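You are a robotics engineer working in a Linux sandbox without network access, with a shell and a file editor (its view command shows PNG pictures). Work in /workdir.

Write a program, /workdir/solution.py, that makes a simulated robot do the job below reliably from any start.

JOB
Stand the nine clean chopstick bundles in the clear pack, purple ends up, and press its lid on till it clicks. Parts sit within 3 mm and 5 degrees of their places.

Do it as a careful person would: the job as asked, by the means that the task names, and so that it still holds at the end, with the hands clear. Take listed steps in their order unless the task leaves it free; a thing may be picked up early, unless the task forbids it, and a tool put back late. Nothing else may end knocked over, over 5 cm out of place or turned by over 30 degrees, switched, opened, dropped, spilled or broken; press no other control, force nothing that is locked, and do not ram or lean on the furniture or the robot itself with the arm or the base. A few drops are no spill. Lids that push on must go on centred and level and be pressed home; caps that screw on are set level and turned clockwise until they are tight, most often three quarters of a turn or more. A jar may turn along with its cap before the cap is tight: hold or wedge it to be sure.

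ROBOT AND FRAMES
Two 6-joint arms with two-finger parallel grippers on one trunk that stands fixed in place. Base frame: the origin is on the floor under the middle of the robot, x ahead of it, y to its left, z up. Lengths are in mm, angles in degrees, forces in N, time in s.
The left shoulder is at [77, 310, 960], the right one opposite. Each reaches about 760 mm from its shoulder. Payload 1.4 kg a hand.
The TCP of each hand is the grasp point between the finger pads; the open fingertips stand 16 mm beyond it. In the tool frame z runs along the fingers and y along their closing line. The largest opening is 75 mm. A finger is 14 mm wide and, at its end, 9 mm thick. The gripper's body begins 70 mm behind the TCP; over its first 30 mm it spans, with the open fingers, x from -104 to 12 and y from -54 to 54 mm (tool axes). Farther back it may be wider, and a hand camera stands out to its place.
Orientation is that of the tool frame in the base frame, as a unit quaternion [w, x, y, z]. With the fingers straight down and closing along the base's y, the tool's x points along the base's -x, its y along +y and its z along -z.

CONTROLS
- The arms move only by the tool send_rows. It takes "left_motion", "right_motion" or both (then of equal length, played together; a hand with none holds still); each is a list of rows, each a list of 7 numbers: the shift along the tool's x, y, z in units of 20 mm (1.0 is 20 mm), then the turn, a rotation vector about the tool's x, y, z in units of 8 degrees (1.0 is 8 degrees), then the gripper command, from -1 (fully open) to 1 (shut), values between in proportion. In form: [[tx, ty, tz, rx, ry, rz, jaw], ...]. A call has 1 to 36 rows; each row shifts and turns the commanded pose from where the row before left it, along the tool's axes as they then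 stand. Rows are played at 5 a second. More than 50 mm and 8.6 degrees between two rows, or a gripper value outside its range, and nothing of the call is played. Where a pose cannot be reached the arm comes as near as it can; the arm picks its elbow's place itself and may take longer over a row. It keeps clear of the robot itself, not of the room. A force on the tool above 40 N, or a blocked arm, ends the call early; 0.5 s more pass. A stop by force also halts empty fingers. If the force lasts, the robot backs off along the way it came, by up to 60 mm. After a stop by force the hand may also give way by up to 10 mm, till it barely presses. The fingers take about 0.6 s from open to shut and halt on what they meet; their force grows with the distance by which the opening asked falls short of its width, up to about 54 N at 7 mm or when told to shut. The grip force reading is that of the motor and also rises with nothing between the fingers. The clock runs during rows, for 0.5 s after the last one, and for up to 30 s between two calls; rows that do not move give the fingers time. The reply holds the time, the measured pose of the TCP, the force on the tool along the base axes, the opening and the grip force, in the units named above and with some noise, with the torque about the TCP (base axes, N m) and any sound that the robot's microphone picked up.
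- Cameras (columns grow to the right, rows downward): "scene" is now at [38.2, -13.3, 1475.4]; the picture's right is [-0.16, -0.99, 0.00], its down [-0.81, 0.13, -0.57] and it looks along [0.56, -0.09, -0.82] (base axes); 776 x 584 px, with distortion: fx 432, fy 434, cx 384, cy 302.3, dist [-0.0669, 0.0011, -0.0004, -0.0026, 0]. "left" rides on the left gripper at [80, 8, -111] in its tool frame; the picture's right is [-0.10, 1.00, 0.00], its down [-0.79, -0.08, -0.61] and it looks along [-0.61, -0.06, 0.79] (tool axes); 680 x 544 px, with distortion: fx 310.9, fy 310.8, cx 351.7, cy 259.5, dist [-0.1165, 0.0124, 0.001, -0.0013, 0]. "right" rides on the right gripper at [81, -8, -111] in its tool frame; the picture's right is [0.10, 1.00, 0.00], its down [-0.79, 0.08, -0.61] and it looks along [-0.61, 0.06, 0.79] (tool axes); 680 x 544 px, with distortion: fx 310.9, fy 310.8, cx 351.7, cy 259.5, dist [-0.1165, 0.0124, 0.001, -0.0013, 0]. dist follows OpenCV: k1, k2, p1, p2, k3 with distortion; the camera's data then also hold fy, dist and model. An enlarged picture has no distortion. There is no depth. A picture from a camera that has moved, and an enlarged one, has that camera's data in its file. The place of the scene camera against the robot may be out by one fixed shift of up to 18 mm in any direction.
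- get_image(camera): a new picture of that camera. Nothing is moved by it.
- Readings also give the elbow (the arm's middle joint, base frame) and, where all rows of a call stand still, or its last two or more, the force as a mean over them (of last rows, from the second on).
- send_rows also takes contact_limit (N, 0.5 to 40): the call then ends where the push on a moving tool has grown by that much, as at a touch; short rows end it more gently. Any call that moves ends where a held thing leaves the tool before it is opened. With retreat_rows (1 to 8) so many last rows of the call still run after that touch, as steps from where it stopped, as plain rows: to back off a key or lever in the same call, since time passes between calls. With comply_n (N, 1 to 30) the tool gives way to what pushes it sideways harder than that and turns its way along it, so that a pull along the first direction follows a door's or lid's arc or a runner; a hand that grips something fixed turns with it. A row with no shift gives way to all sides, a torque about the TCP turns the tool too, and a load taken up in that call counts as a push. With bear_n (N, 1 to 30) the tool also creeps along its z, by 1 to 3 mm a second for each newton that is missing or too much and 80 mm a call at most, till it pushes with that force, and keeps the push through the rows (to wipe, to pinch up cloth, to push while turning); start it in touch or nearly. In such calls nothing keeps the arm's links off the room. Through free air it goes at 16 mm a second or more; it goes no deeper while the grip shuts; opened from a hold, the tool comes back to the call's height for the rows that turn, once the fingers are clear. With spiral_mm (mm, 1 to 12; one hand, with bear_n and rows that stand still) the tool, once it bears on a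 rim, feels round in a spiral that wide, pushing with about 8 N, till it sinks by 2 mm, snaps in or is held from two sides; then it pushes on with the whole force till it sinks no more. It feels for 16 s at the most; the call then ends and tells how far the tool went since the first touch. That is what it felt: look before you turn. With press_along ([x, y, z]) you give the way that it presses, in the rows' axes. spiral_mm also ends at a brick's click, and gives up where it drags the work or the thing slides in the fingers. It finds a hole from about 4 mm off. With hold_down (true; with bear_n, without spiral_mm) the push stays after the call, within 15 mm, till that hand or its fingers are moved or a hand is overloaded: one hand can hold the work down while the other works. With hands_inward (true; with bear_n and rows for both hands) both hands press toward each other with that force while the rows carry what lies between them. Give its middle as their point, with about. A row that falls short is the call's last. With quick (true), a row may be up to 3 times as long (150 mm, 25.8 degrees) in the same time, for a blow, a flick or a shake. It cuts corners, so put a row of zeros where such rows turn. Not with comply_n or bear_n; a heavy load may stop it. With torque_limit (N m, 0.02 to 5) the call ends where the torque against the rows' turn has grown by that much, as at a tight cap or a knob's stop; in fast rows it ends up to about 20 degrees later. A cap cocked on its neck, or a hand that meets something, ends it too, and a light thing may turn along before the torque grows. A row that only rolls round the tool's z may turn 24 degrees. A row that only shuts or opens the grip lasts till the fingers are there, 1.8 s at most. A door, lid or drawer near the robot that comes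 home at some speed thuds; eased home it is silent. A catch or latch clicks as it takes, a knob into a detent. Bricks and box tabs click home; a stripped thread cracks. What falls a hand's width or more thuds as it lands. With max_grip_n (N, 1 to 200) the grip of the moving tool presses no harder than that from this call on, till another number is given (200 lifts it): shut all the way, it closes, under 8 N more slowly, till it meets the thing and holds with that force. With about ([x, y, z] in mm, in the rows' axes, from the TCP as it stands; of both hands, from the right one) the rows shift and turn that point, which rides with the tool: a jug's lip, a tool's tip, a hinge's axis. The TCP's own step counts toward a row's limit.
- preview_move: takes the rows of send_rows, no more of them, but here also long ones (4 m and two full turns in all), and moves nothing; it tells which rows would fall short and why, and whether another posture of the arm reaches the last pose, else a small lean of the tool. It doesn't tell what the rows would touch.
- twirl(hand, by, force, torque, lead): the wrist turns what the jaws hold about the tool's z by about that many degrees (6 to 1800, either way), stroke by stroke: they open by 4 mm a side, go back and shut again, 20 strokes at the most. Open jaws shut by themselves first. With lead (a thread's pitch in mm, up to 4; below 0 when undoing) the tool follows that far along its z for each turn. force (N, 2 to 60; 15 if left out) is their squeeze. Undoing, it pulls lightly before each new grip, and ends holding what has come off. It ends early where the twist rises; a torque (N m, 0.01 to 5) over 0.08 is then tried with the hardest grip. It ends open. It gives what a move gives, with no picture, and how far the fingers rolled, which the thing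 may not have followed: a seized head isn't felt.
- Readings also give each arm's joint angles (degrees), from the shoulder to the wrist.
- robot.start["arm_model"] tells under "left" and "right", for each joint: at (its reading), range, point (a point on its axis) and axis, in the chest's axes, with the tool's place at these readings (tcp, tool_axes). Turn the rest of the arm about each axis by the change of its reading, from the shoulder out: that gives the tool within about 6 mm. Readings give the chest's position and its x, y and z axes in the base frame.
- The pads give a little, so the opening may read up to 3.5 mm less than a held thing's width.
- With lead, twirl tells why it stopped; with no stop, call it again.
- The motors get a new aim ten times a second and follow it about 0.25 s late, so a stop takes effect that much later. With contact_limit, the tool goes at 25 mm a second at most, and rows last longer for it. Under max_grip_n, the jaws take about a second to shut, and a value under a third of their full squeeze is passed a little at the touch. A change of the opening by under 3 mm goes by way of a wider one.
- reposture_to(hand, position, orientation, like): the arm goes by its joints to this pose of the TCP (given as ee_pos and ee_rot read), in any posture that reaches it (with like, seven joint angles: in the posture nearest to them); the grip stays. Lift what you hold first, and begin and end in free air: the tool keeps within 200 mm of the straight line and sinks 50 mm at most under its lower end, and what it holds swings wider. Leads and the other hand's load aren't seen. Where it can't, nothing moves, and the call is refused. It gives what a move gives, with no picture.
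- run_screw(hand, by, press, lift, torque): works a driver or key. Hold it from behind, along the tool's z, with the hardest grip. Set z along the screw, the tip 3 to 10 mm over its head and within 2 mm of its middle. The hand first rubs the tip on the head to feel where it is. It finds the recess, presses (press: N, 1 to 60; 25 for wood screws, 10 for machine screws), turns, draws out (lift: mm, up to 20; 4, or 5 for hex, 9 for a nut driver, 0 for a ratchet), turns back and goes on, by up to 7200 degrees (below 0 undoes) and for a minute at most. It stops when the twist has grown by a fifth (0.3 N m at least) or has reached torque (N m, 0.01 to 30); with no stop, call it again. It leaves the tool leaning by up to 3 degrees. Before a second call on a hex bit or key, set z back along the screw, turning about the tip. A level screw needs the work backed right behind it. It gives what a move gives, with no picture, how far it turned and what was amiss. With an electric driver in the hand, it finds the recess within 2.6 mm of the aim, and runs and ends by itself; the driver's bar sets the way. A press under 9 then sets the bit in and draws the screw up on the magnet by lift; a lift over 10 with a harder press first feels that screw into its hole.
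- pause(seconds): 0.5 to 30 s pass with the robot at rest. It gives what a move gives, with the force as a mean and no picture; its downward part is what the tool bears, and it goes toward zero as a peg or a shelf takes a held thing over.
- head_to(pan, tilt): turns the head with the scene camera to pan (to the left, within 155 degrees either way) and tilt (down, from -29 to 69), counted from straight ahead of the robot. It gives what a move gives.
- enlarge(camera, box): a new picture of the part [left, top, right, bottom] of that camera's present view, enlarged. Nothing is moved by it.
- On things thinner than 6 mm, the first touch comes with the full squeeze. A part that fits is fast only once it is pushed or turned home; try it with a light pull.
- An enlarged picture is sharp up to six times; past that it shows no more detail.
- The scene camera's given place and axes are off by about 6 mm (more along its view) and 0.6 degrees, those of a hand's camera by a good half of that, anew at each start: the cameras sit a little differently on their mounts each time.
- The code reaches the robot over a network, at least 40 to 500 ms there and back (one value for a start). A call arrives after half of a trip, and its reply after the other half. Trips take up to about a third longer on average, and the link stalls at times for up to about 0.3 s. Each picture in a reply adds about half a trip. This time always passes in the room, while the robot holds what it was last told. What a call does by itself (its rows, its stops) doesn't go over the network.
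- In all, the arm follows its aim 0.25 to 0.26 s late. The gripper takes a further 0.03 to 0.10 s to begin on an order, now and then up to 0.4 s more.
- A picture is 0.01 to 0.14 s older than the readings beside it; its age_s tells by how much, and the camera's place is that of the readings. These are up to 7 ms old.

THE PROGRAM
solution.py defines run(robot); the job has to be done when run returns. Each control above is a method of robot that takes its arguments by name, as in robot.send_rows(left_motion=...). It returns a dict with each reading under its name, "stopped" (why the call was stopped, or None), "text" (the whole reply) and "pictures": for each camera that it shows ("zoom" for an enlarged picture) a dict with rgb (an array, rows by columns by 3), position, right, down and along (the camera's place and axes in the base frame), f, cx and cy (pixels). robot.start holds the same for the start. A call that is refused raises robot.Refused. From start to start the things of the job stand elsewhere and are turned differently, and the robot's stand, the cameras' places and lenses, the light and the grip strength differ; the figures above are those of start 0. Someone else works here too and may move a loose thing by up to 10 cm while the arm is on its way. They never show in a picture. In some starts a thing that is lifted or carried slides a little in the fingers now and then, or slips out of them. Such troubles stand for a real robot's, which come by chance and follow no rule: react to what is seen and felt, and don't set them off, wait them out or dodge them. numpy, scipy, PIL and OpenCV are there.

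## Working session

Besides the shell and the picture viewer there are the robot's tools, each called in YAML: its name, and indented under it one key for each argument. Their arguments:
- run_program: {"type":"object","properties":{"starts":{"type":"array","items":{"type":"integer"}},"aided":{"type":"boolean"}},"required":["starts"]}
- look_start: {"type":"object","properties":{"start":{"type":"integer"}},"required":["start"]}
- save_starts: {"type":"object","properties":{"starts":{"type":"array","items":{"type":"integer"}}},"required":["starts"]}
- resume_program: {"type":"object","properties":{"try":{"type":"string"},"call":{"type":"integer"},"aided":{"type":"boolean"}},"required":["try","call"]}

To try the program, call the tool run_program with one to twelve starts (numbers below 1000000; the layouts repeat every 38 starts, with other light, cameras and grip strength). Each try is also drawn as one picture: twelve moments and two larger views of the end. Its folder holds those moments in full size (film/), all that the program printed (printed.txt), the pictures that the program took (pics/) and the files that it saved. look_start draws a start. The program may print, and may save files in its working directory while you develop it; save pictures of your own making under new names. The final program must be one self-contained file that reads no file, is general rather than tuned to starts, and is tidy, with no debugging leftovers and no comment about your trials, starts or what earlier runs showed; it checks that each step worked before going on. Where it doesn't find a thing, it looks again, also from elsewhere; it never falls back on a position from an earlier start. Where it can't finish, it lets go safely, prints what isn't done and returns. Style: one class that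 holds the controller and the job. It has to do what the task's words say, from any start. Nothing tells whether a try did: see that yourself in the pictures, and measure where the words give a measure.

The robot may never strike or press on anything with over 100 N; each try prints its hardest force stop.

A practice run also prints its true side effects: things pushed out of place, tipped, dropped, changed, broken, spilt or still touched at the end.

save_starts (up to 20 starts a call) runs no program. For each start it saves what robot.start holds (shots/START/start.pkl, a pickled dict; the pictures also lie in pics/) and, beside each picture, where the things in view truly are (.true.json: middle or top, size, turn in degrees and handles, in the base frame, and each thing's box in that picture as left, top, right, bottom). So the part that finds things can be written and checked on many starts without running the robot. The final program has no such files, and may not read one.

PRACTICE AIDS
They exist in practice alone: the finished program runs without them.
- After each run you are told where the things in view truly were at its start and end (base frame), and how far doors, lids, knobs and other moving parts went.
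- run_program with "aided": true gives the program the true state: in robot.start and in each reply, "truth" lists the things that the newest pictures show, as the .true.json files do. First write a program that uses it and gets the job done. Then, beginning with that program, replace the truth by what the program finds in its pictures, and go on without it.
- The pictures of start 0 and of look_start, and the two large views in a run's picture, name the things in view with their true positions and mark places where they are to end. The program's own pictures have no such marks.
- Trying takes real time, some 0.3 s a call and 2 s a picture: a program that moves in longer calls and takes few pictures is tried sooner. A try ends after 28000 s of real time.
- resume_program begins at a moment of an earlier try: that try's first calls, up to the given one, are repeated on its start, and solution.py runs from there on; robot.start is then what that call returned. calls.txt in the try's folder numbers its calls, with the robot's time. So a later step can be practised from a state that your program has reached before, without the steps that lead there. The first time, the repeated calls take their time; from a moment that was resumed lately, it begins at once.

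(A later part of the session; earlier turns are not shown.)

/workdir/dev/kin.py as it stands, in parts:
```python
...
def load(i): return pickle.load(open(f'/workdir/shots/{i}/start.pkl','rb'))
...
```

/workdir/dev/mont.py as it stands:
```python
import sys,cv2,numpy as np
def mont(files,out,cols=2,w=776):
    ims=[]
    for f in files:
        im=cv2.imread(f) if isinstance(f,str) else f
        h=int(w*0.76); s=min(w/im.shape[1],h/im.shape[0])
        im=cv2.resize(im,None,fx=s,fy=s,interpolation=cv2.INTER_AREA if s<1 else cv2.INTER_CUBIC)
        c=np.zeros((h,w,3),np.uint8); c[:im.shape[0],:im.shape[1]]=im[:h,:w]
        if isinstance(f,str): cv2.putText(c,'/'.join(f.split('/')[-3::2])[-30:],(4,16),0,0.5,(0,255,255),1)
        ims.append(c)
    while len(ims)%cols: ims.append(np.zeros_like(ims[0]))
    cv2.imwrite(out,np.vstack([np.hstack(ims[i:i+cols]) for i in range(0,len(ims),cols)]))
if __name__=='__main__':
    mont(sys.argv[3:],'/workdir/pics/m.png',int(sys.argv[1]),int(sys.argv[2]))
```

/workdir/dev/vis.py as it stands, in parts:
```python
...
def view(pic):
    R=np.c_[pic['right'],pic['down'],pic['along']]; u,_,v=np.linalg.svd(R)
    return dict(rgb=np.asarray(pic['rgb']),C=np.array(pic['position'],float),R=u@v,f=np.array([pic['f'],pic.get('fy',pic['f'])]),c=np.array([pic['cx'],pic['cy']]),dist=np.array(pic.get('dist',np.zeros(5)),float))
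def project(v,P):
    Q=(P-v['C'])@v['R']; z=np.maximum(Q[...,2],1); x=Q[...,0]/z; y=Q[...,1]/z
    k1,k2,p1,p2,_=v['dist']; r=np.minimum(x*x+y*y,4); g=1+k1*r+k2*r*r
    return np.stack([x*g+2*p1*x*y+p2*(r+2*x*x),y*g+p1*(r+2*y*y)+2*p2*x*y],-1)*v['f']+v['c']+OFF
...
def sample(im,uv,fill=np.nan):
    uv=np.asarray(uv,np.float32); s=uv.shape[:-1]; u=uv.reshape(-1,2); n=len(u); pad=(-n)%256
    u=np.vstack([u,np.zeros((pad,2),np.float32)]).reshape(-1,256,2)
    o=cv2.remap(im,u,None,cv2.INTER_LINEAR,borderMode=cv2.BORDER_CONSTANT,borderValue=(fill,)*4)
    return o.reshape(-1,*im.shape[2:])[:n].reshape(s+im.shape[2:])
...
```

```bash
cd /workdir && cat dev/vis.py && cat dev/t2.py && cat dev/t3.py
```

```text
from base import *
from scipy import ndimage
def view(pic):
    R=np.c_[pic['right'],pic['down'],pic['along']]; u,_,v=np.linalg.svd(R)
    return dict(rgb=np.asarray(pic['rgb']),C=np.array(pic['position'],float),R=u@v,f=np.array([pic['f'],pic.get('fy',pic['f'])]),c=np.array([pic['cx'],pic['cy']]),dist=np.array(pic.get('dist',np.zeros(5)),float))
def project(v,P):
    Q=(P-v['C'])@v['R']; z=np.maximum(Q[...,2],1); x=Q[...,0]/z; y=Q[...,1]/z
    k1,k2,p1,p2,_=v['dist']; r=np.minimum(x*x+y*y,4); g=1+k1*r+k2*r*r
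    return np.stack([x*g+2*p1*x*y+p2*(r+2*x*x),y*g+p1*(r+2*y*y)+2*p2*x*y],-1)*v['f']+v['c']+OFF
OFF=0.
def sample(im,uv,fill=np.nan):
    uv=np.asarray(uv,np.float32); s=uv.shape[:-1]; u=uv.reshape(-1,2); n=len(u); pad=(-n)%256
    u=np.vstack([u,np.zeros((pad,2),np.float32)]).reshape(-1,256,2)
    o=cv2.remap(im,u,None,cv2.INTER_LINEAR,borderMode=cv2.BORDER_CONSTANT,borderValue=(fill,)*4)
    return o.reshape(-1,*im.shape[2:])[:n].reshape(s+im.shape[2:])
def moved(v,x,about=None):
    about=v['C'] if about is None else about; D=turn(x[3:6])
    return dict(v,C=about+D@(v['C']-about)+x[:3],R=D@v['R'])
def find_edges(im,a,b,reach,ridge=False,floor=0.):
    "a: image points; b: image step of 1 mm outward (normal to the edge)"
    t=np.linspace(-1,1,41)*(reach+1)
    prof=sample(im,a[:,None]+b[:,None]*t[None,:,None])
    px=np.median(np.linalg.norm(b,axis=1))*(t[1]-t[0]); sg=max(0.8,0.8/px)
    ok=np.isfinite(prof).all(1); prof=np.nan_to_num(prof)
    g=-ndimage.gaussian_filter1d(prof,sg,axis=1,order=2 if ridge else 1,mode='nearest')*(sg*sg if ridge else sg)*2.5
    w=g*np.exp(-0.5*(t/(1.3*reach))**2)
    i=np.clip(w.argmax(1),1,39); n=np.arange(len(a)); l,m,r=g[n,i-1],g[n,i],g[n,i+1]
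    d=np.clip(0.5*(l-r)/np.minimum(l-2*m+r,-1e-9),-1,1)
    return t[i]+d*(t[1]-t[0]),ok&(m>floor)&(i>1)&(i<39),m
def fit(model,x0,sd,reaches,dbg=None,scale=0.5):
    """model(x)-> list of (view,image,P,tangent,outward,ridge,floor)"""
    x=np.array(x0,float); x0=x.copy(); sd=np.asarray(sd,float)
    for reach in reaches:
        obs=[]
        for v,im,P,T,N,ridge,floor in model(x):
            a=project(v,P); t=project(v,P+T)-a; t/=np.linalg.norm(t,axis=1)[:,None]+1e-9; n=t[:,::-1]*[1,-1]
            n*=np.sign(((project(v,P+N)-a)*n).sum(1))[:,None]
            k=(v['f'][0]/np.linalg.norm(P-v['C'],axis=1))[:,None]
            d,ok,m=find_edges(im,a,n*k,reach,ridge,floor)
            obs.append((a+n*k*d[:,None],n/k,ok))
        def res(x): return np.concatenate([((project(m[0],m[2])-q)*n).sum(1)[ok] for m,(q,n,ok) in zip(model(x),obs)])
        J=np.stack([res(x+e*1e-2) for e in np.eye(len(x))],1); r=res(x); J=(J-r[:,None])/1e-2
        dx=np.zeros(len(x)); s=max(scale,reach/4)
        for _ in range(12):
            w=1/(1+((r+J@dx)/s)**2)**1.5/s**2*0.2
            H=J.T@(J*w[:,None])+np.diag(sd**-2.); dx=-np.linalg.solve(H,J.T@(w*r)+(x-x0)/sd**2)
        x+=dx
    r=res(x)
    if dbg is not None: dbg.append((model(x),obs))
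    return x,np.linalg.inv(H),r,sum(len(o[2]) for o in obs)
def gripper_mask(rgb):
    g=cv2.GaussianBlur(rgb,(0,0),1.5).max(2); dark=(g<0.36*np.percentile(g,97)).astype(np.uint8)
    n,lab=cv2.connectedComponents(dark); l=np.bincount(lab[-20:,300:380].ravel()); l[0]=0
    return cv2.dilate((lab==l.argmax()).astype(np.uint8),np.ones((7,7)))>0
def draw(dbg,out):
    ims={}
    ms,obs=dbg[-1]
    for m,(q,n,ok) in zip(ms,obs):
        im=ims.setdefault(id(m[0]['rgb']),cv2.resize(m[0]['rgb'][...,::-1].copy(),None,fx=2,fy=2,interpolation=cv2.INTER_CUBIC))
        for p,a,o in zip(project(m[0],m[2]),q,ok):
            if abs(p).max()<3000:
                cv2.circle(im,tuple(np.int32((p*2+.5)*16)),24,(0,200,0) if o else (0,0,255),-1,cv2.LINE_AA,4)
                if o: cv2.circle(im,tuple(np.int32((a*2+.5)*16)),16,(255,0,0),-1,cv2.LINE_AA,4)
    return list(ims.values())
def outline(c,yaw,w=12.,l=120.,z=762.5):
    u=np.array([np.cos(np.radians(yaw)),np.sin(np.radians(yaw)),0]); n=np.array([-u[1],u[0],0]); c=np.array([c[0],c[1],z])
    s=np.linspace(-110,110,16)[:,None]; e=np.linspace(-8,8,6)[:,None]
    P=np.vstack([c+u*s+n*w,c+u*s-n*w,c+n*e+u*l,c+n*e-u*l])
    T=np.array([u]*32+[n]*12); N=np.array([n]*16+[-n]*16+[u]*6+[-u]*6)
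    return P,T,N
def grid(c,yaw,pitch=32.,z=868.,l=46):
    R=turn([0,0,yaw]); s=np.array([-44,-38,-32,-26,-21,-10,-5,0,5,10,21,26,32,38,44])[:,None]; c=np.array([c[0],c[1],z]);P=[];T=[];N=[]
    for a,b in((R[:,0],R[:,1]),(R[:,1],R[:,0])):
        for o in(-.5,.5): P+=list(c+a*s+b*o*pitch); T+=[a]*len(s); N+=[b]*len(s)
    return np.array(P),np.array(T),np.array(N)
from vis import *
from mont import mont
import json,glob,itertools
PACK={0:(435,-50),2:(435,0),10:(435,-50),14:(435,-150)}
out={}
for s in PACK:
    log=pickle.load(open(f'../runs/005_start{s}/log.pkl','rb'))
    B=[t for t in json.load(open(f'../shots/{s}/pics/000_scene.true.json'))['things'] if t['name']=='chopstick bundle']
    V=[view(l['pic']) for l in log[1:4]]; I=[v['rgb'][...,0].astype(np.float32)/255 for v in V]
    OL=[outline(t['centre'],t['yaw']+90,13.1,120.3) for t in B]
    G=grid(PACK[s],0,31,869)
    ims=[]; prev={}
    for l in log[4:]:
        k=l['cam']; v=view(l['pic']); tcp=np.array(l['read'][k+'_ee_pos']); R=Rq(l['read'][k+'_ee_rot'])
        im=v['rgb'][...,0].astype(np.float32)/255; im[gripper_mask(v['rgb'])]=np.nan
        P,T,N=[np.vstack(a) for a in zip(*OL)]
        d=v['C']-P; keep=(d[:,2]>0.55*np.linalg.norm(d,axis=1))
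        t=np.linspace(0,1,30)[:,None,None]; X=P+d*t
        keep&=~((abs(X[...,0]-PACK[s][0])<60)&(abs(X[...,1]-PACK[s][1])<60)&(X[...,2]<890)).any(0)
        P,T,N=P[keep],T[keep],N[keep]
        bl=cv2.GaussianBlur(im,(0,0),1.5); best=[]
        rs=np.array(list(itertools.product(np.arange(-9,9.1,.75),np.arange(-9,9.1,.75),np.arange(-7.5,7.6,1.5))))
        D=Rot.from_rotvec(np.radians(rs@v['R'].T)).as_matrix()
        def pr(Q): return project(v,np.einsum('nij,mi->nmj',D,Q[::2]-tcp)+tcp)
        sc=np.nansum(sample(bl,pr(P-5*N))-sample(bl,pr(P+6*N)),1)
        x0=np.r_[0,0,0,v['R']@rs[sc.argmax()]]
        x,C,r,n=fit(lambda x:[(moved(v,x,tcp),im,P,T,N,False,0.04)],x0,[20,20,20,4,4,4],[10,8,5,3],d:=[])
        x,C,r,n=fit(lambda x:[(moved(v,x,tcp),im,P,T,N,False,0.04),(moved(v,x,tcp),im,*G,True,0.03)],x,[20,20,20,4,4,4],[5,3,2,2],d:=[])
        q=ik(k,tcp,R)[0]
        if s in(0,14): print(s,k[0],q.round().astype(int),x[:3],x[3:],'tool',x[:3]@R,x[3:]@R,'%.2f %d'%(np.median(abs(r)),len(r)))
        ims+=draw(d,0); out.setdefault((s,k),[]).append((tcp,R,x,C,np.median(abs(r)),len(r)))
mont(ims[:44:11],'../pics/m.png',2,800)
pickle.dump(out,open('cal.pkl','wb'))
from vis import *
D=pickle.load(open('cal.pkl','rb'))
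def axes(k,q):
    p,R,P=chain(k,q); n=turn([0,0,q[0]])@[0,1,0]; d=unit(P[3]-P[2])
    A=np.array([[0,0,1],n,n,n,np.cross(d,n),R[:,2]]); O=np.array([[60,300*SIGN[k],960],P[0],P[1],P[2],P[3],P[3]])
    ms=[(1.2,(P[0]+P[1])/2,2),(1.0,(P[1]+P[2])/2,3),(.4,P[3],4),(.35,P[3]+R[:,2]*20,5),(.6,P[3]+R[:,2]*80+R[:,0]*10,6)]
    g=np.array([sum(np.cross((c-O[j])/1000,[0,0,-9.8*m])@A[j] for m,c,l in ms if j<l) for j in range(6)])
    return np.c_[np.cross(A,p-O)*np.pi/180,A].T,g,R
for name in ('off+mount+base','off+mount+sag+base+dir','off+mount+sag+base+dir+sign'):
  print(name)
  for (s,k),L in D.items():
    X=[];Y=[];W=[]; qp=ik(k,[250,480*SIGN[k],1030],tool(35*SIGN[k],70))[0]
    for tcp,R,x,C,e,n in L:
        q=ik(k,tcp,R)[0]; J,g,R=axes(k,q); cols=[J]; sd=[3]*6; dq=np.sign(q-qp); qp=q
        if 'mount' in name: M=np.zeros((6,6)); M[:3,:3]=R; M[3:,3:]=R; cols.append(M); sd+=[3]*3+[.5]*3
        if 'sag' in name: cols.append(J[:,1:5]*g[1:5]); sd+=[1]*4
        if 'dir' in name: cols.append(J*dq); sd+=[1]*6
        if 'sign' in name: cols.append((J*np.tanh(g*20))[:,3:]); sd+=[1]*3
        if 'base' in name: M=np.eye(6); M[:3,3:]=np.cross(np.eye(3),tcp-[60,300*SIGN[k],960]).T*np.pi/180; cols.append(M); sd+=[8]*3+[2]*3
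        if n<140 or e>0.45: continue
        X.append(np.hstack(cols)); Y.append(x); W.append(np.linalg.cholesky(np.linalg.inv(C+np.diag([.5,.5,.5,.1,.1,.1])**2)).T)
    X=np.array(X);Y=np.array(Y);W=np.array(W)
    A=np.vstack([*(W@X),np.diag(1/np.array(sd))]); b=np.r_[np.einsum('nij,nj->ni',W,Y).ravel(),np.zeros(len(sd))]
    th=np.linalg.lstsq(A,b,rcond=None)[0]; r=Y-X@th
    print('  ',s,k[0],len(Y),np.round(r.std(0),2).tolist(),'\n       ',' '.join('%.2f'%a+(' |' if i in(5,11,15,21) else '') for i,a in enumerate(th)))
```

View /workdir/start0/pics/000_scene.png

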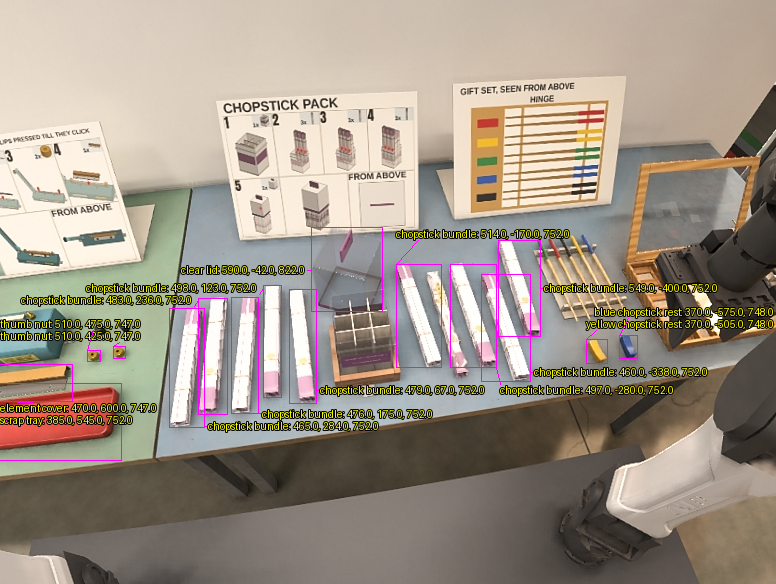

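```bash
cd /workdir && python3 -c "
import json
d=json.load(open('shots/0/pics/000_scene.true.json'))
print({k:v for k,v in d.items() if k!='things'})
for t in d['things']:
    if 'bundle' in t['name'] or 'lid' in t['name'] or 'pack' in t['name']: print(t)
" && cat dev/exp_cal.py dev/t1.py dev/mont.py && ls runs/005_start0 runs/005_start0/pics | head -40; ls pics
```

```text
{'time_s': 0.0}
{'name': 'chopstick bundle', 'centre': [479.0, 67.0, 752.0], 'size': [26.0, 25.0, 240.0], 'yaw': -88.0, 'tilt': 90, 'foot_top_z': [740.0, 765.0], 'box': [289, 289, 316, 403]}
{'name': 'chopstick bundle', 'centre': [498.0, 123.0, 752.0], 'size': [26.0, 25.0, 240.0], 'yaw': -91.0, 'tilt': 90, 'foot_top_z': [740.0, 765.0], 'box': [263, 285, 281, 397]}
{'name': 'chopstick bundle', 'centre': [476.0, 175.0, 752.0], 'size': [26.0, 25.0, 240.0], 'yaw': -93.0, 'tilt': 90, 'foot_top_z': [740.0, 765.0], 'box': [231, 297, 258, 413]}
{'name': 'chopstick bundle', 'centre': [483.0, 236.0, 752.0], 'size': [26.0, 25.0, 240.0], 'yaw': -91.0, 'tilt': 90, 'foot_top_z': [740.0, 765.0], 'box': [198, 298, 227, 414]}
{'name': 'chopstick bundle', 'centre': [465.0, 284.0, 752.0], 'size': [26.0, 25.0, 240.0], 'yaw': -91.0, 'tilt': 90, 'foot_top_z': [740.0, 765.0], 'box': [169, 308, 204, 427]}
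{'name': 'chopstick bundle', 'centre': [514.0, -170.0, 752.0], 'size': [26.0, 25.0, 240.0], 'yaw': -86.0, 'tilt': 90, 'foot_top_z': [740.0, 765.0], 'box': [396, 264, 441, 367]}
{'name': 'chopstick bundle', 'centre': [497.0, -280.0, 752.0], 'size': [26.0, 25.0, 240.0], 'yaw': -89.0, 'tilt': 90, 'foot_top_z': [740.0, 765.0], 'box': [450, 264, 496, 367]}
{'name': 'chopstick bundle', 'centre': [460.0, -338.0, 752.0], 'size': [26.0, 25.0, 240.0], 'yaw': -91.0, 'tilt': 90, 'foot_top_z': [740.0, 765.0], 'box': [481, 274, 530, 381]}
{'name': 'chopstick bundle', 'centre': [549.0, -400.0, 752.0], 'size': [26.0, 25.0, 240.0], 'yaw': -94.0, 'tilt': 90, 'foot_top_z': [740.0, 765.0], 'box': [498, 240, 540, 336]}
{'name': 'clear lid', 'centre': [590.0, -42.0, 822.0], 'size': [104.0, 104.0, 165.0], 'yaw': -27.0, 'tilt': 0, 'foot_top_z': [740.0, 905.0], 'box': [311, 227, 382, 311]}
def run(robot):
    b=Bot(robot); log=[]
    b.park('left','right')
    r=robot.head_to(pan=-5,tilt=58)
    def shot(cam,box=None,tag=''):
        r=robot.enlarge(camera=cam,box=box) if box else robot.get_image(camera=cam)
        log.append(dict(cam=cam,tag=tag,pic=list(r['pictures'].values())[0],read={k:v for k,v in b.r.items() if k!='pictures'},truth=r.get('truth')))
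    shot('scene')
    for x in (130,300,470): shot('scene',[x,190,x+230,420])
    rng=np.random.default_rng(1)
    for k in SIGN:
        n=0
        while n<22:
            R=tool(rng.uniform(-100,40)*SIGN[k],rng.uniform(35,100),rng.uniform(-100,100)); p=np.array([rng.uniform(250,520),rng.uniform(-120,320)*SIGN[k],rng.uniform(960,1120)])
            if ik(k,p,R)[1]<5: continue
            C=p+R@[80,0,-111]; d=R@[-0.35,0,0.94]
            if d[2]>-0.6 or C[2]<990: continue
            h=C+d*(765-C[2])/d[2]
            if not(400<h[0]<540 and -280<h[1]<180): continue
            P=b.path(k,p,R)
            if min(min(a[2],(a+A@[80,0,-111])[2]-20) for a,A in P)<950 or max(a[0] for a,A in P)>560: continue
            b.play({k:P+P[-1:]*2}); shot(k); n+=1
        b.park(k)
    pickle.dump(log,open('log.pkl','wb'))
from vis import *
from mont import mont
import json,glob
PACK={0:(435,-50),2:(435,0),10:(435,-50),14:(435,-150)}
for s in PACK:
    log=pickle.load(open(f'../runs/005_start{s}/log.pkl','rb'))
    B=[t for t in json.load(open(f'../shots/{s}/pics/000_scene.true.json'))['things'] if t['name']=='chopstick bundle']
    V=[view(l['pic']) for l in log[1:4]]; I=[v['rgb'][...,0].astype(np.float32)/255 for v in V]
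    def bm(x):
        O=[outline(t['centre'],t['yaw']+90,x[6],x[7]) for t in B]; P,T,N=[np.vstack(a) for a in zip(*O)]
        return P,T,N
    P,T,N=bm([0]*6+[12,120]); best=[]
    for dx in range(-30,31,3):
        for dy in range(-30,31,3):
            best.append((np.nanmean(np.concatenate([sample(i,project(v,P-3*N+[dx,dy,0]))-sample(i,project(v,P+3*N+[dx,dy,0])) for v,i in zip(V,I)])),dx,dy))
    _,dx,dy=max(best)
    x,C,r,n=fit(lambda x:[(moved(v,x),i,*bm(x),False,0.05) for v,i in zip(V,I)],[-dx,-dy,0,0,0,0,12,120],[20,20,20,1,1,1,3,3],[8,5,3,2,2],d:=[])
    print(s,np.round(x,2).tolist(),np.median(abs(r)),len(r),n)
    V=[moved(v,x) for v in V]
    best=max((np.nanmean(sample(I[1],project(V[1],grid(PACK[s],0,32,z)[0]))),z) for z in range(840,890))
    y,C,r,n=fit(lambda y:[(v,i,*grid(np.add(PACK[s],[0,y[0]]),y[1],y[2],y[3]),True,0.03) for v,i in zip(V,I)],[0,0,32,best[1]],[3,3,3,20],[4,3,2,2],d2:=[])
    print('   grid',np.round(y,2).tolist(),np.median(abs(r)),len(r))
mont(draw(d,0)[1:2]+draw(d2,0)[1:2],'../pics/m.png',1,1200)
import sys,cv2,numpy as np
def mont(files,out,cols=2,w=776):
    ims=[]
    for f in files:
        im=cv2.imread(f) if isinstance(f,str) else f
        h=int(w*0.76); s=min(w/im.shape[1],h/im.shape[0])
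        im=cv2.resize(im,None,fx=s,fy=s,interpolation=cv2.INTER_AREA if s<1 else cv2.INTER_CUBIC)
        c=np.zeros((h,w,3),np.uint8); c[:im.shape[0],:im.shape[1]]=im[:h,:w]
        if isinstance(f,str): cv2.putText(c,'/'.join(f.split('/')[-3::2])[-30:],(4,16),0,0.5,(0,255,255),1)
        ims.append(c)
    while len(ims)%cols: ims.append(np.zeros_like(ims[0]))
    cv2.imwrite(out,np.vstack([np.hstack(ims[i:i+cols]) for i in range(0,len(ims),cols)]))
if __name__=='__main__':
    mont(sys.argv[3:],'/workdir/pics/m.png',int(sys.argv[1]),int(sys.argv[2]))
runs/005_start0:
calls.txt
film
film.png
log.pkl
pics
printed.txt
solution.py

runs/005_start0/pics:
000_left.json
000_left.png
000_right.json
000_right.png
000_scene.json
000_scene.png
003_scene.json
003_scene.png
004_zoom.json
004_zoom.png
005_zoom.json
005_zoom.png
006_zoom.json
006_zoom.png
008_left.json
008_left.png
011_left.json
011_left.png
013_left.json
013_left.png
015_left.json
015_left.png
018_left.json
018_left.png
020_left.json
020_left.png
022_left.json
022_left.png
025_left.json
025_left.png
m.png
m2.png
z.png
```

View /workdir/start0/pics/000_left.png

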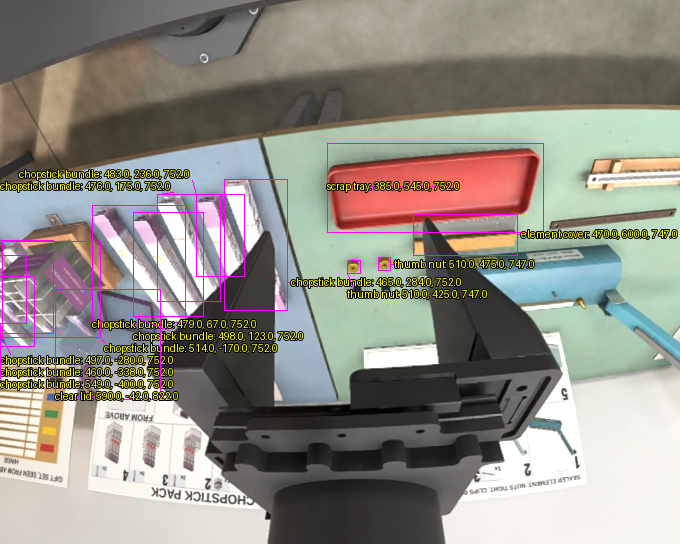

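```bash
cd /workdir && python3 dev/mont.py 2 776 runs/005_start0/pics/005_zoom.png runs/005_start0/pics/006_zoom.png runs/005_start0/pics/013_left.png runs/005_start0/pics/020_left.png; ls runs; python3 - <<'E'
import json,pickle,numpy as np
for s in range(38):
    T=json.load(open(f'shots/{s}/pics/000_scene.true.json'))['things']
    B=[t for t in T if t['name']=='chopstick bundle']; L=[t for t in T if 'lid' in t['name'] and 'clear' in t['name']]; P=[t for t in T if 'pack' in t['name']]
    print(s,[p['centre'][:2] for p in P],[(l['centre'][:2],l['yaw']) for l in L],' '.join('%d,%d'%tuple(b['centre'][:2]) for b in B))
E
```

```text
003_start0
004_start0
005_start0
005_start10
005_start14
005_start2
006_start0
006_start2
0 [] [([590.0, -42.0], -27.0)] 479,67 498,123 476,175 483,236 465,284 514,-170 497,-280 460,-338 549,-400
1 [[385.0, -150.0]] [([575.0, -170.0], 98.0)] 514,-39 435,22 412,87 453,136 424,192 420,-269 444,-379 449,-439 467,-511
2 [] [([593.0, 11.0], 86.0)] 546,103 518,173 533,232 500,297 480,348 446,-110 518,-234 482,-283 503,-376
3 [] [([656.0, 8.0], -98.0)] 508,107 557,165 502,228 554,279 517,333 532,-124 528,-227 566,-284 490,-369
4 [] [([666.0, 59.0], 16.0)] 491,170 548,223 485,283 504,340 453,398 505,-73 490,-178 576,-232 502,-319
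5 [[435.0, -100.0]] [([658.0, -124.0], 83.0)] 518,13 467,76 474,126 493,186 474,242 468,-224 513,-338 467,-385 505,-450
6 [] [([601.0, 39.0], -58.0)] 445,174 435,222 465,272 418,327 472,386 387,-46 475,-175 532,-231 547,-301
7 [] [([643.0, 23.0], 178.0)] 549,172 532,225 560,282 523,341 524,392 564,-72 545,-179 534,-235 583,-313
8 [[335.0, -100.0]] [([506.0, -81.0], -101.0)] 411,18 394,79 374,132 401,186 370,244 445,-199 394,-329 369,-383 395,-464
9 [] [([703.0, 52.0], 4.0)] 517,162 598,228 525,277 520,338 530,394 538,-52 523,-180 520,-239 542,-336
10 [] [([585.0, -40.0], 26.0)] 497,61 496,116 467,184 483,236 455,294 532,-156 592,-283 541,-336 534,-399
11 [] [([636.0, -58.0], 164.0)] 486,55 462,119 485,185 483,236 509,285 477,-166 495,-279 509,-334 489,-436
12 [[385.0, -150.0]] [([619.0, -139.0], -98.0)] 383,-63 520,9 424,76 442,141 424,192 418,-262 444,-379 492,-434 390,-516
13 [] [([651.0, -88.0], -89.0)] 558,14 535,72 503,134 551,186 536,241 526,-203 556,-325 585,-391 513,-468
14 [[435.0, -150.0]] [([631.0, -156.0], -66.0)] 519,-33 487,30 450,77 489,138 474,192 496,-267 497,-380 482,-433 481,-512
15 [] [([615.0, -109.0], 19.0)] 456,10 485,67 435,127 477,189 461,239 494,-218 507,-331 472,-384 449,-468
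16 [] [([506.0, -48.0], -89.0)] 421,72 404,126 364,183 362,239 383,297 390,-161 462,-274 382,-333 436,-422
17 [] [([670.0, 7.0], 133.0)] 563,121 550,172 529,231 520,292 524,342 532,-113 550,-232 532,-285 558,-365
18 [] [([599.0, -84.0], 163.0)] 521,12 498,73 474,126 464,181 484,238 475,-211 464,-330 455,-384 531,-465
19 [[385.0, -50.0]] [([561.0, -44.0], 118.0)] 477,66 471,118 469,174 425,225 400,294 466,-171 435,-273 437,-334 449,-415
20 [[435.0, -100.0]] [([694.0, -112.0], 90.0)] 552,8 472,78 441,138 495,184 520,236 476,-228 584,-331 482,-383 459,-472
21 [] [([686.0, -97.0], -33.0)] 522,12 514,62 546,141 659,187 487,236 530,-220 549,-331 545,-380 514,-456
22 [] [([683.0, -49.0], -151.0)] 455,40 449,110 448,182 475,246 474,292 474,-158 491,-279 508,-328 475,-415
23 [[385.0, 50.0]] [([553.0, 74.0], -1.0)] 433,175 435,222 425,287 433,336 471,382 473,-44 491,-176 426,-226 385,-286
24 [] [([652.0, -92.0], -56.0)] 477,25 485,72 450,118 492,181 474,242 505,-211 553,-329 474,-377 535,-477
25 [[435.0, -150.0]] [([624.0, -160.0], -106.0)] 498,-40 448,20 490,74 486,142 481,197 470,-267 464,-381 527,-434 522,-526
26 [] [([656.0, -110.0], -152.0)] 554,5 565,83 524,126 517,184 526,242 539,-217 593,-328 548,-386 486,-490
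27 [[335.0, -50.0]] [([471.0, -51.0], -87.0)] 394,48 371,115 357,183 383,236 374,292 359,-156 409,-285 382,-333 379,-406
28 [[385.0, -150.0]] [([521.0, -135.0], -168.0)] 442,-37 424,19 443,83 419,131 409,187 437,-247 456,-380 432,-433 548,-497
29 [] [([688.0, -104.0], -104.0)] 552,8 533,74 518,130 523,197 524,242 557,-215 544,-329 532,-383 586,-476
30 [] [([648.0, -91.0], -178.0)] 466,19 485,72 504,126 483,186 453,237 479,-213 516,-321 468,-371 473,-417
31 [[435.0, 0.0]] [([613.0, -10.0], 125.0)] 505,109 486,175 502,228 439,283 453,339 464,-120 460,-234 498,-291 465,-367
32 [] [([662.0, 59.0], -97.0)] 592,164 557,216 483,281 507,336 500,393 561,-50 514,-173 561,-229 515,-310
33 [] [([649.0, -140.0], -110.0)] 571,-32 532,31 525,85 533,136 535,187 615,-263 572,-385 532,-433 563,-527
34 [[385.0, -100.0]] [([550.0, -118.0], 96.0)] 475,2 477,55 475,138 383,190 424,242 498,-215 385,-338 421,-380 499,-448
35 [[385.0, 0.0]] [([606.0, 14.0], -100.0)] 453,121 453,179 409,230 441,282 432,336 400,-105 397,-228 415,-278 510,-330
36 [[435.0, -100.0]] [([665.0, -99.0], 15.0)] 445,10 485,72 499,132 483,186 474,242 475,-211 505,-334 482,-383 539,-460
37 [[385.0, 50.0]] [([623.0, 48.0], 14.0)] 395,154 457,228 404,280 433,336 507,394 396,-38 444,-179 432,-233 394,-319
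```

View /workdir/pics/m.png

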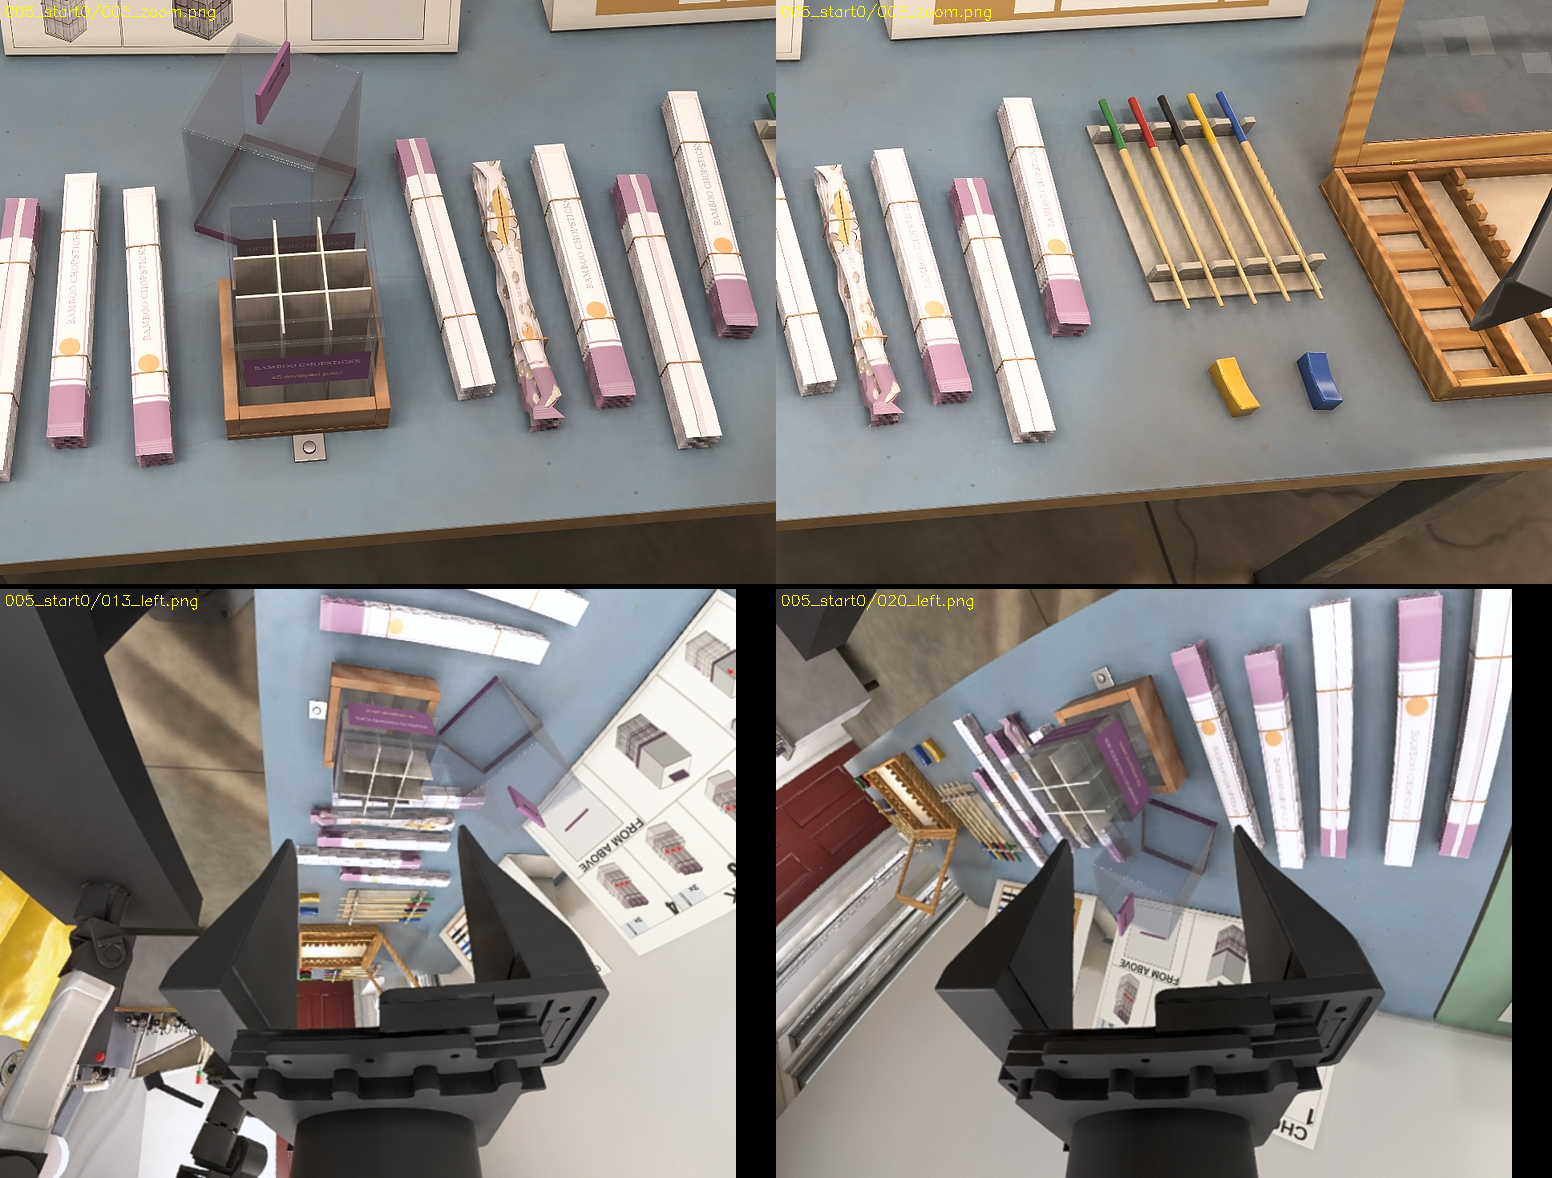

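```bash
cd /workdir/dev && python3 - <<'E'
from vis import *
import json
st=pickle.load(open('../shots/0/start.pkl','rb')); print(st.keys()); p=st['pictures']['left']; print({k:v for k,v in p.items() if k!='rgb'}); print(st['left_ee_rot'],st['left_ee_pos'])
rows=[]
for s in range(38):
    st=pickle.load(open(f'../shots/{s}/start.pkl','rb')); v=view(st['pictures']['scene'])
    T=json.load(open(f'../shots/{s}/pics/000_scene.true.json'))['things']
    B=[t for t in T if t['name']=='chopstick bundle']
    im=v['rgb'].astype(np.float32)
    c=np.mean([b['centre'] for b in B],0)
    X,Y=np.meshgrid(np.arange(-100,200,3)+c[0],np.arange(-300,300,3)+c[1])
    o=sample(im,project(v,np.dstack([X,Y,X*0+750]))).reshape(-1,3); o=o[np.isfinite(o).all(1)]
    blue=o[(o[:,2]>o[:,0]*1.03)&(o.max(1)>70)]
    l=np.log(o+5); pu=np.minimum(l[:,0]-l[:,1],l[:,2]-l[:,1])
    P=o[pu>0.08]
    rows.append(np.r_[s,np.median(blue,0),np.median(P,0),np.percentile(o,93,axis=0),np.percentile(pu,50)*100,np.percentile(pu,99)*100,np.median(im[:60].reshape(-1,3),0)])
print(np.array(rows).round().astype(int)[::2])
E
```

```text
dict_keys(['stopped', 'text', 'time', 'left_ee_pos', 'left_ee_rot', 'left_wrist_force', 'left_wrist_torque', 'left_gripper_width', 'left_gripper_force', 'left_joint angles', 'left_elbow', 'right_ee_pos', 'right_ee_rot', 'right_wrist_force', 'right_wrist_torque', 'right_gripper_width', 'right_gripper_force', 'right_joint angles', 'right_elbow', 'chest position', 'chest axes', 'head pan, tilt', 'pictures', 'arm_model'])
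{'position': array([ 193.2,  454.1, 1127. ]), 'right': array([0.1, 1. , 0. ]), 'down': array([ 0.8, -0.1,  0.6]), 'along': array([ 0.6, -0.1, -0.8]), 'f': 310.9, 'cx': 351.7, 'cy': 259.5, 'fy': 310.8, 'dist': array([-0.1,  0. ,  0. , -0. ,  0. ]), 'model': 'radial', 'age_s': 0.04}
[-0.001, -0.002, 1.0, 0.005] [273.1, 447.2, 1016.9]
[[  0 151 157 161 142 110 125 255 254 250  -3  17 207 193 178]
 [  2 125 140 157 178 150 176 255 255 255  -9  27 193 193 194]
 [  4 107 119 127 150 125 142 238 235 235  -8  17 190 186 175]
 [  6 140 145 150 175 145 162 255 250 249  -2  12 201 186 175]
 [  8 103 118 128 162 137 159 234 240 244  -7  18 186 191 184]
 [ 10 100 108 120 113  92 109 242 228 230  -5  26 182 176 169]
 [ 12 119 130 135 111  89  99 242 231 226  -6  16 184 177 165]
 [ 14 128 138 150 149 125 140 255 255 255  -4  21 219 212 204]
 [ 16 127 136 146 186 153 172 252 252 252  -6  16 204 199 193]
 [ 18 123 133 150 165 138 161 245 241 244  -5  25 189 182 182]
 [ 20 107 118 127 127 107 121 231 226 227  -7  21 173 165 154]
 [ 22 137 145 158 166 136 155 255 252 254  -4  23 204 196 192]
 [ 24 123 131 141 149 118 134 255 252 248  -4  20 210 198 186]
 [ 26 167 176 174 106  71  85 255 255 255  -4  10 243 228 203]
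 [ 28 102 108 113 126 100 113 238 223 219  -4  20 182 172 161]
 [ 30 128 132 139 117  91 103 255 252 246  -2  19 221 201 184]
 [ 32 115 121 120  72  47  59 247 233 221  -4  16 178 165 148]
 [ 34 110 122 133 155 132 151 254 253 254  -7  19 196 198 192]
 [ 36 106 117 127  90  67  84 234 226 228  -3  21 172 167 162]]
```

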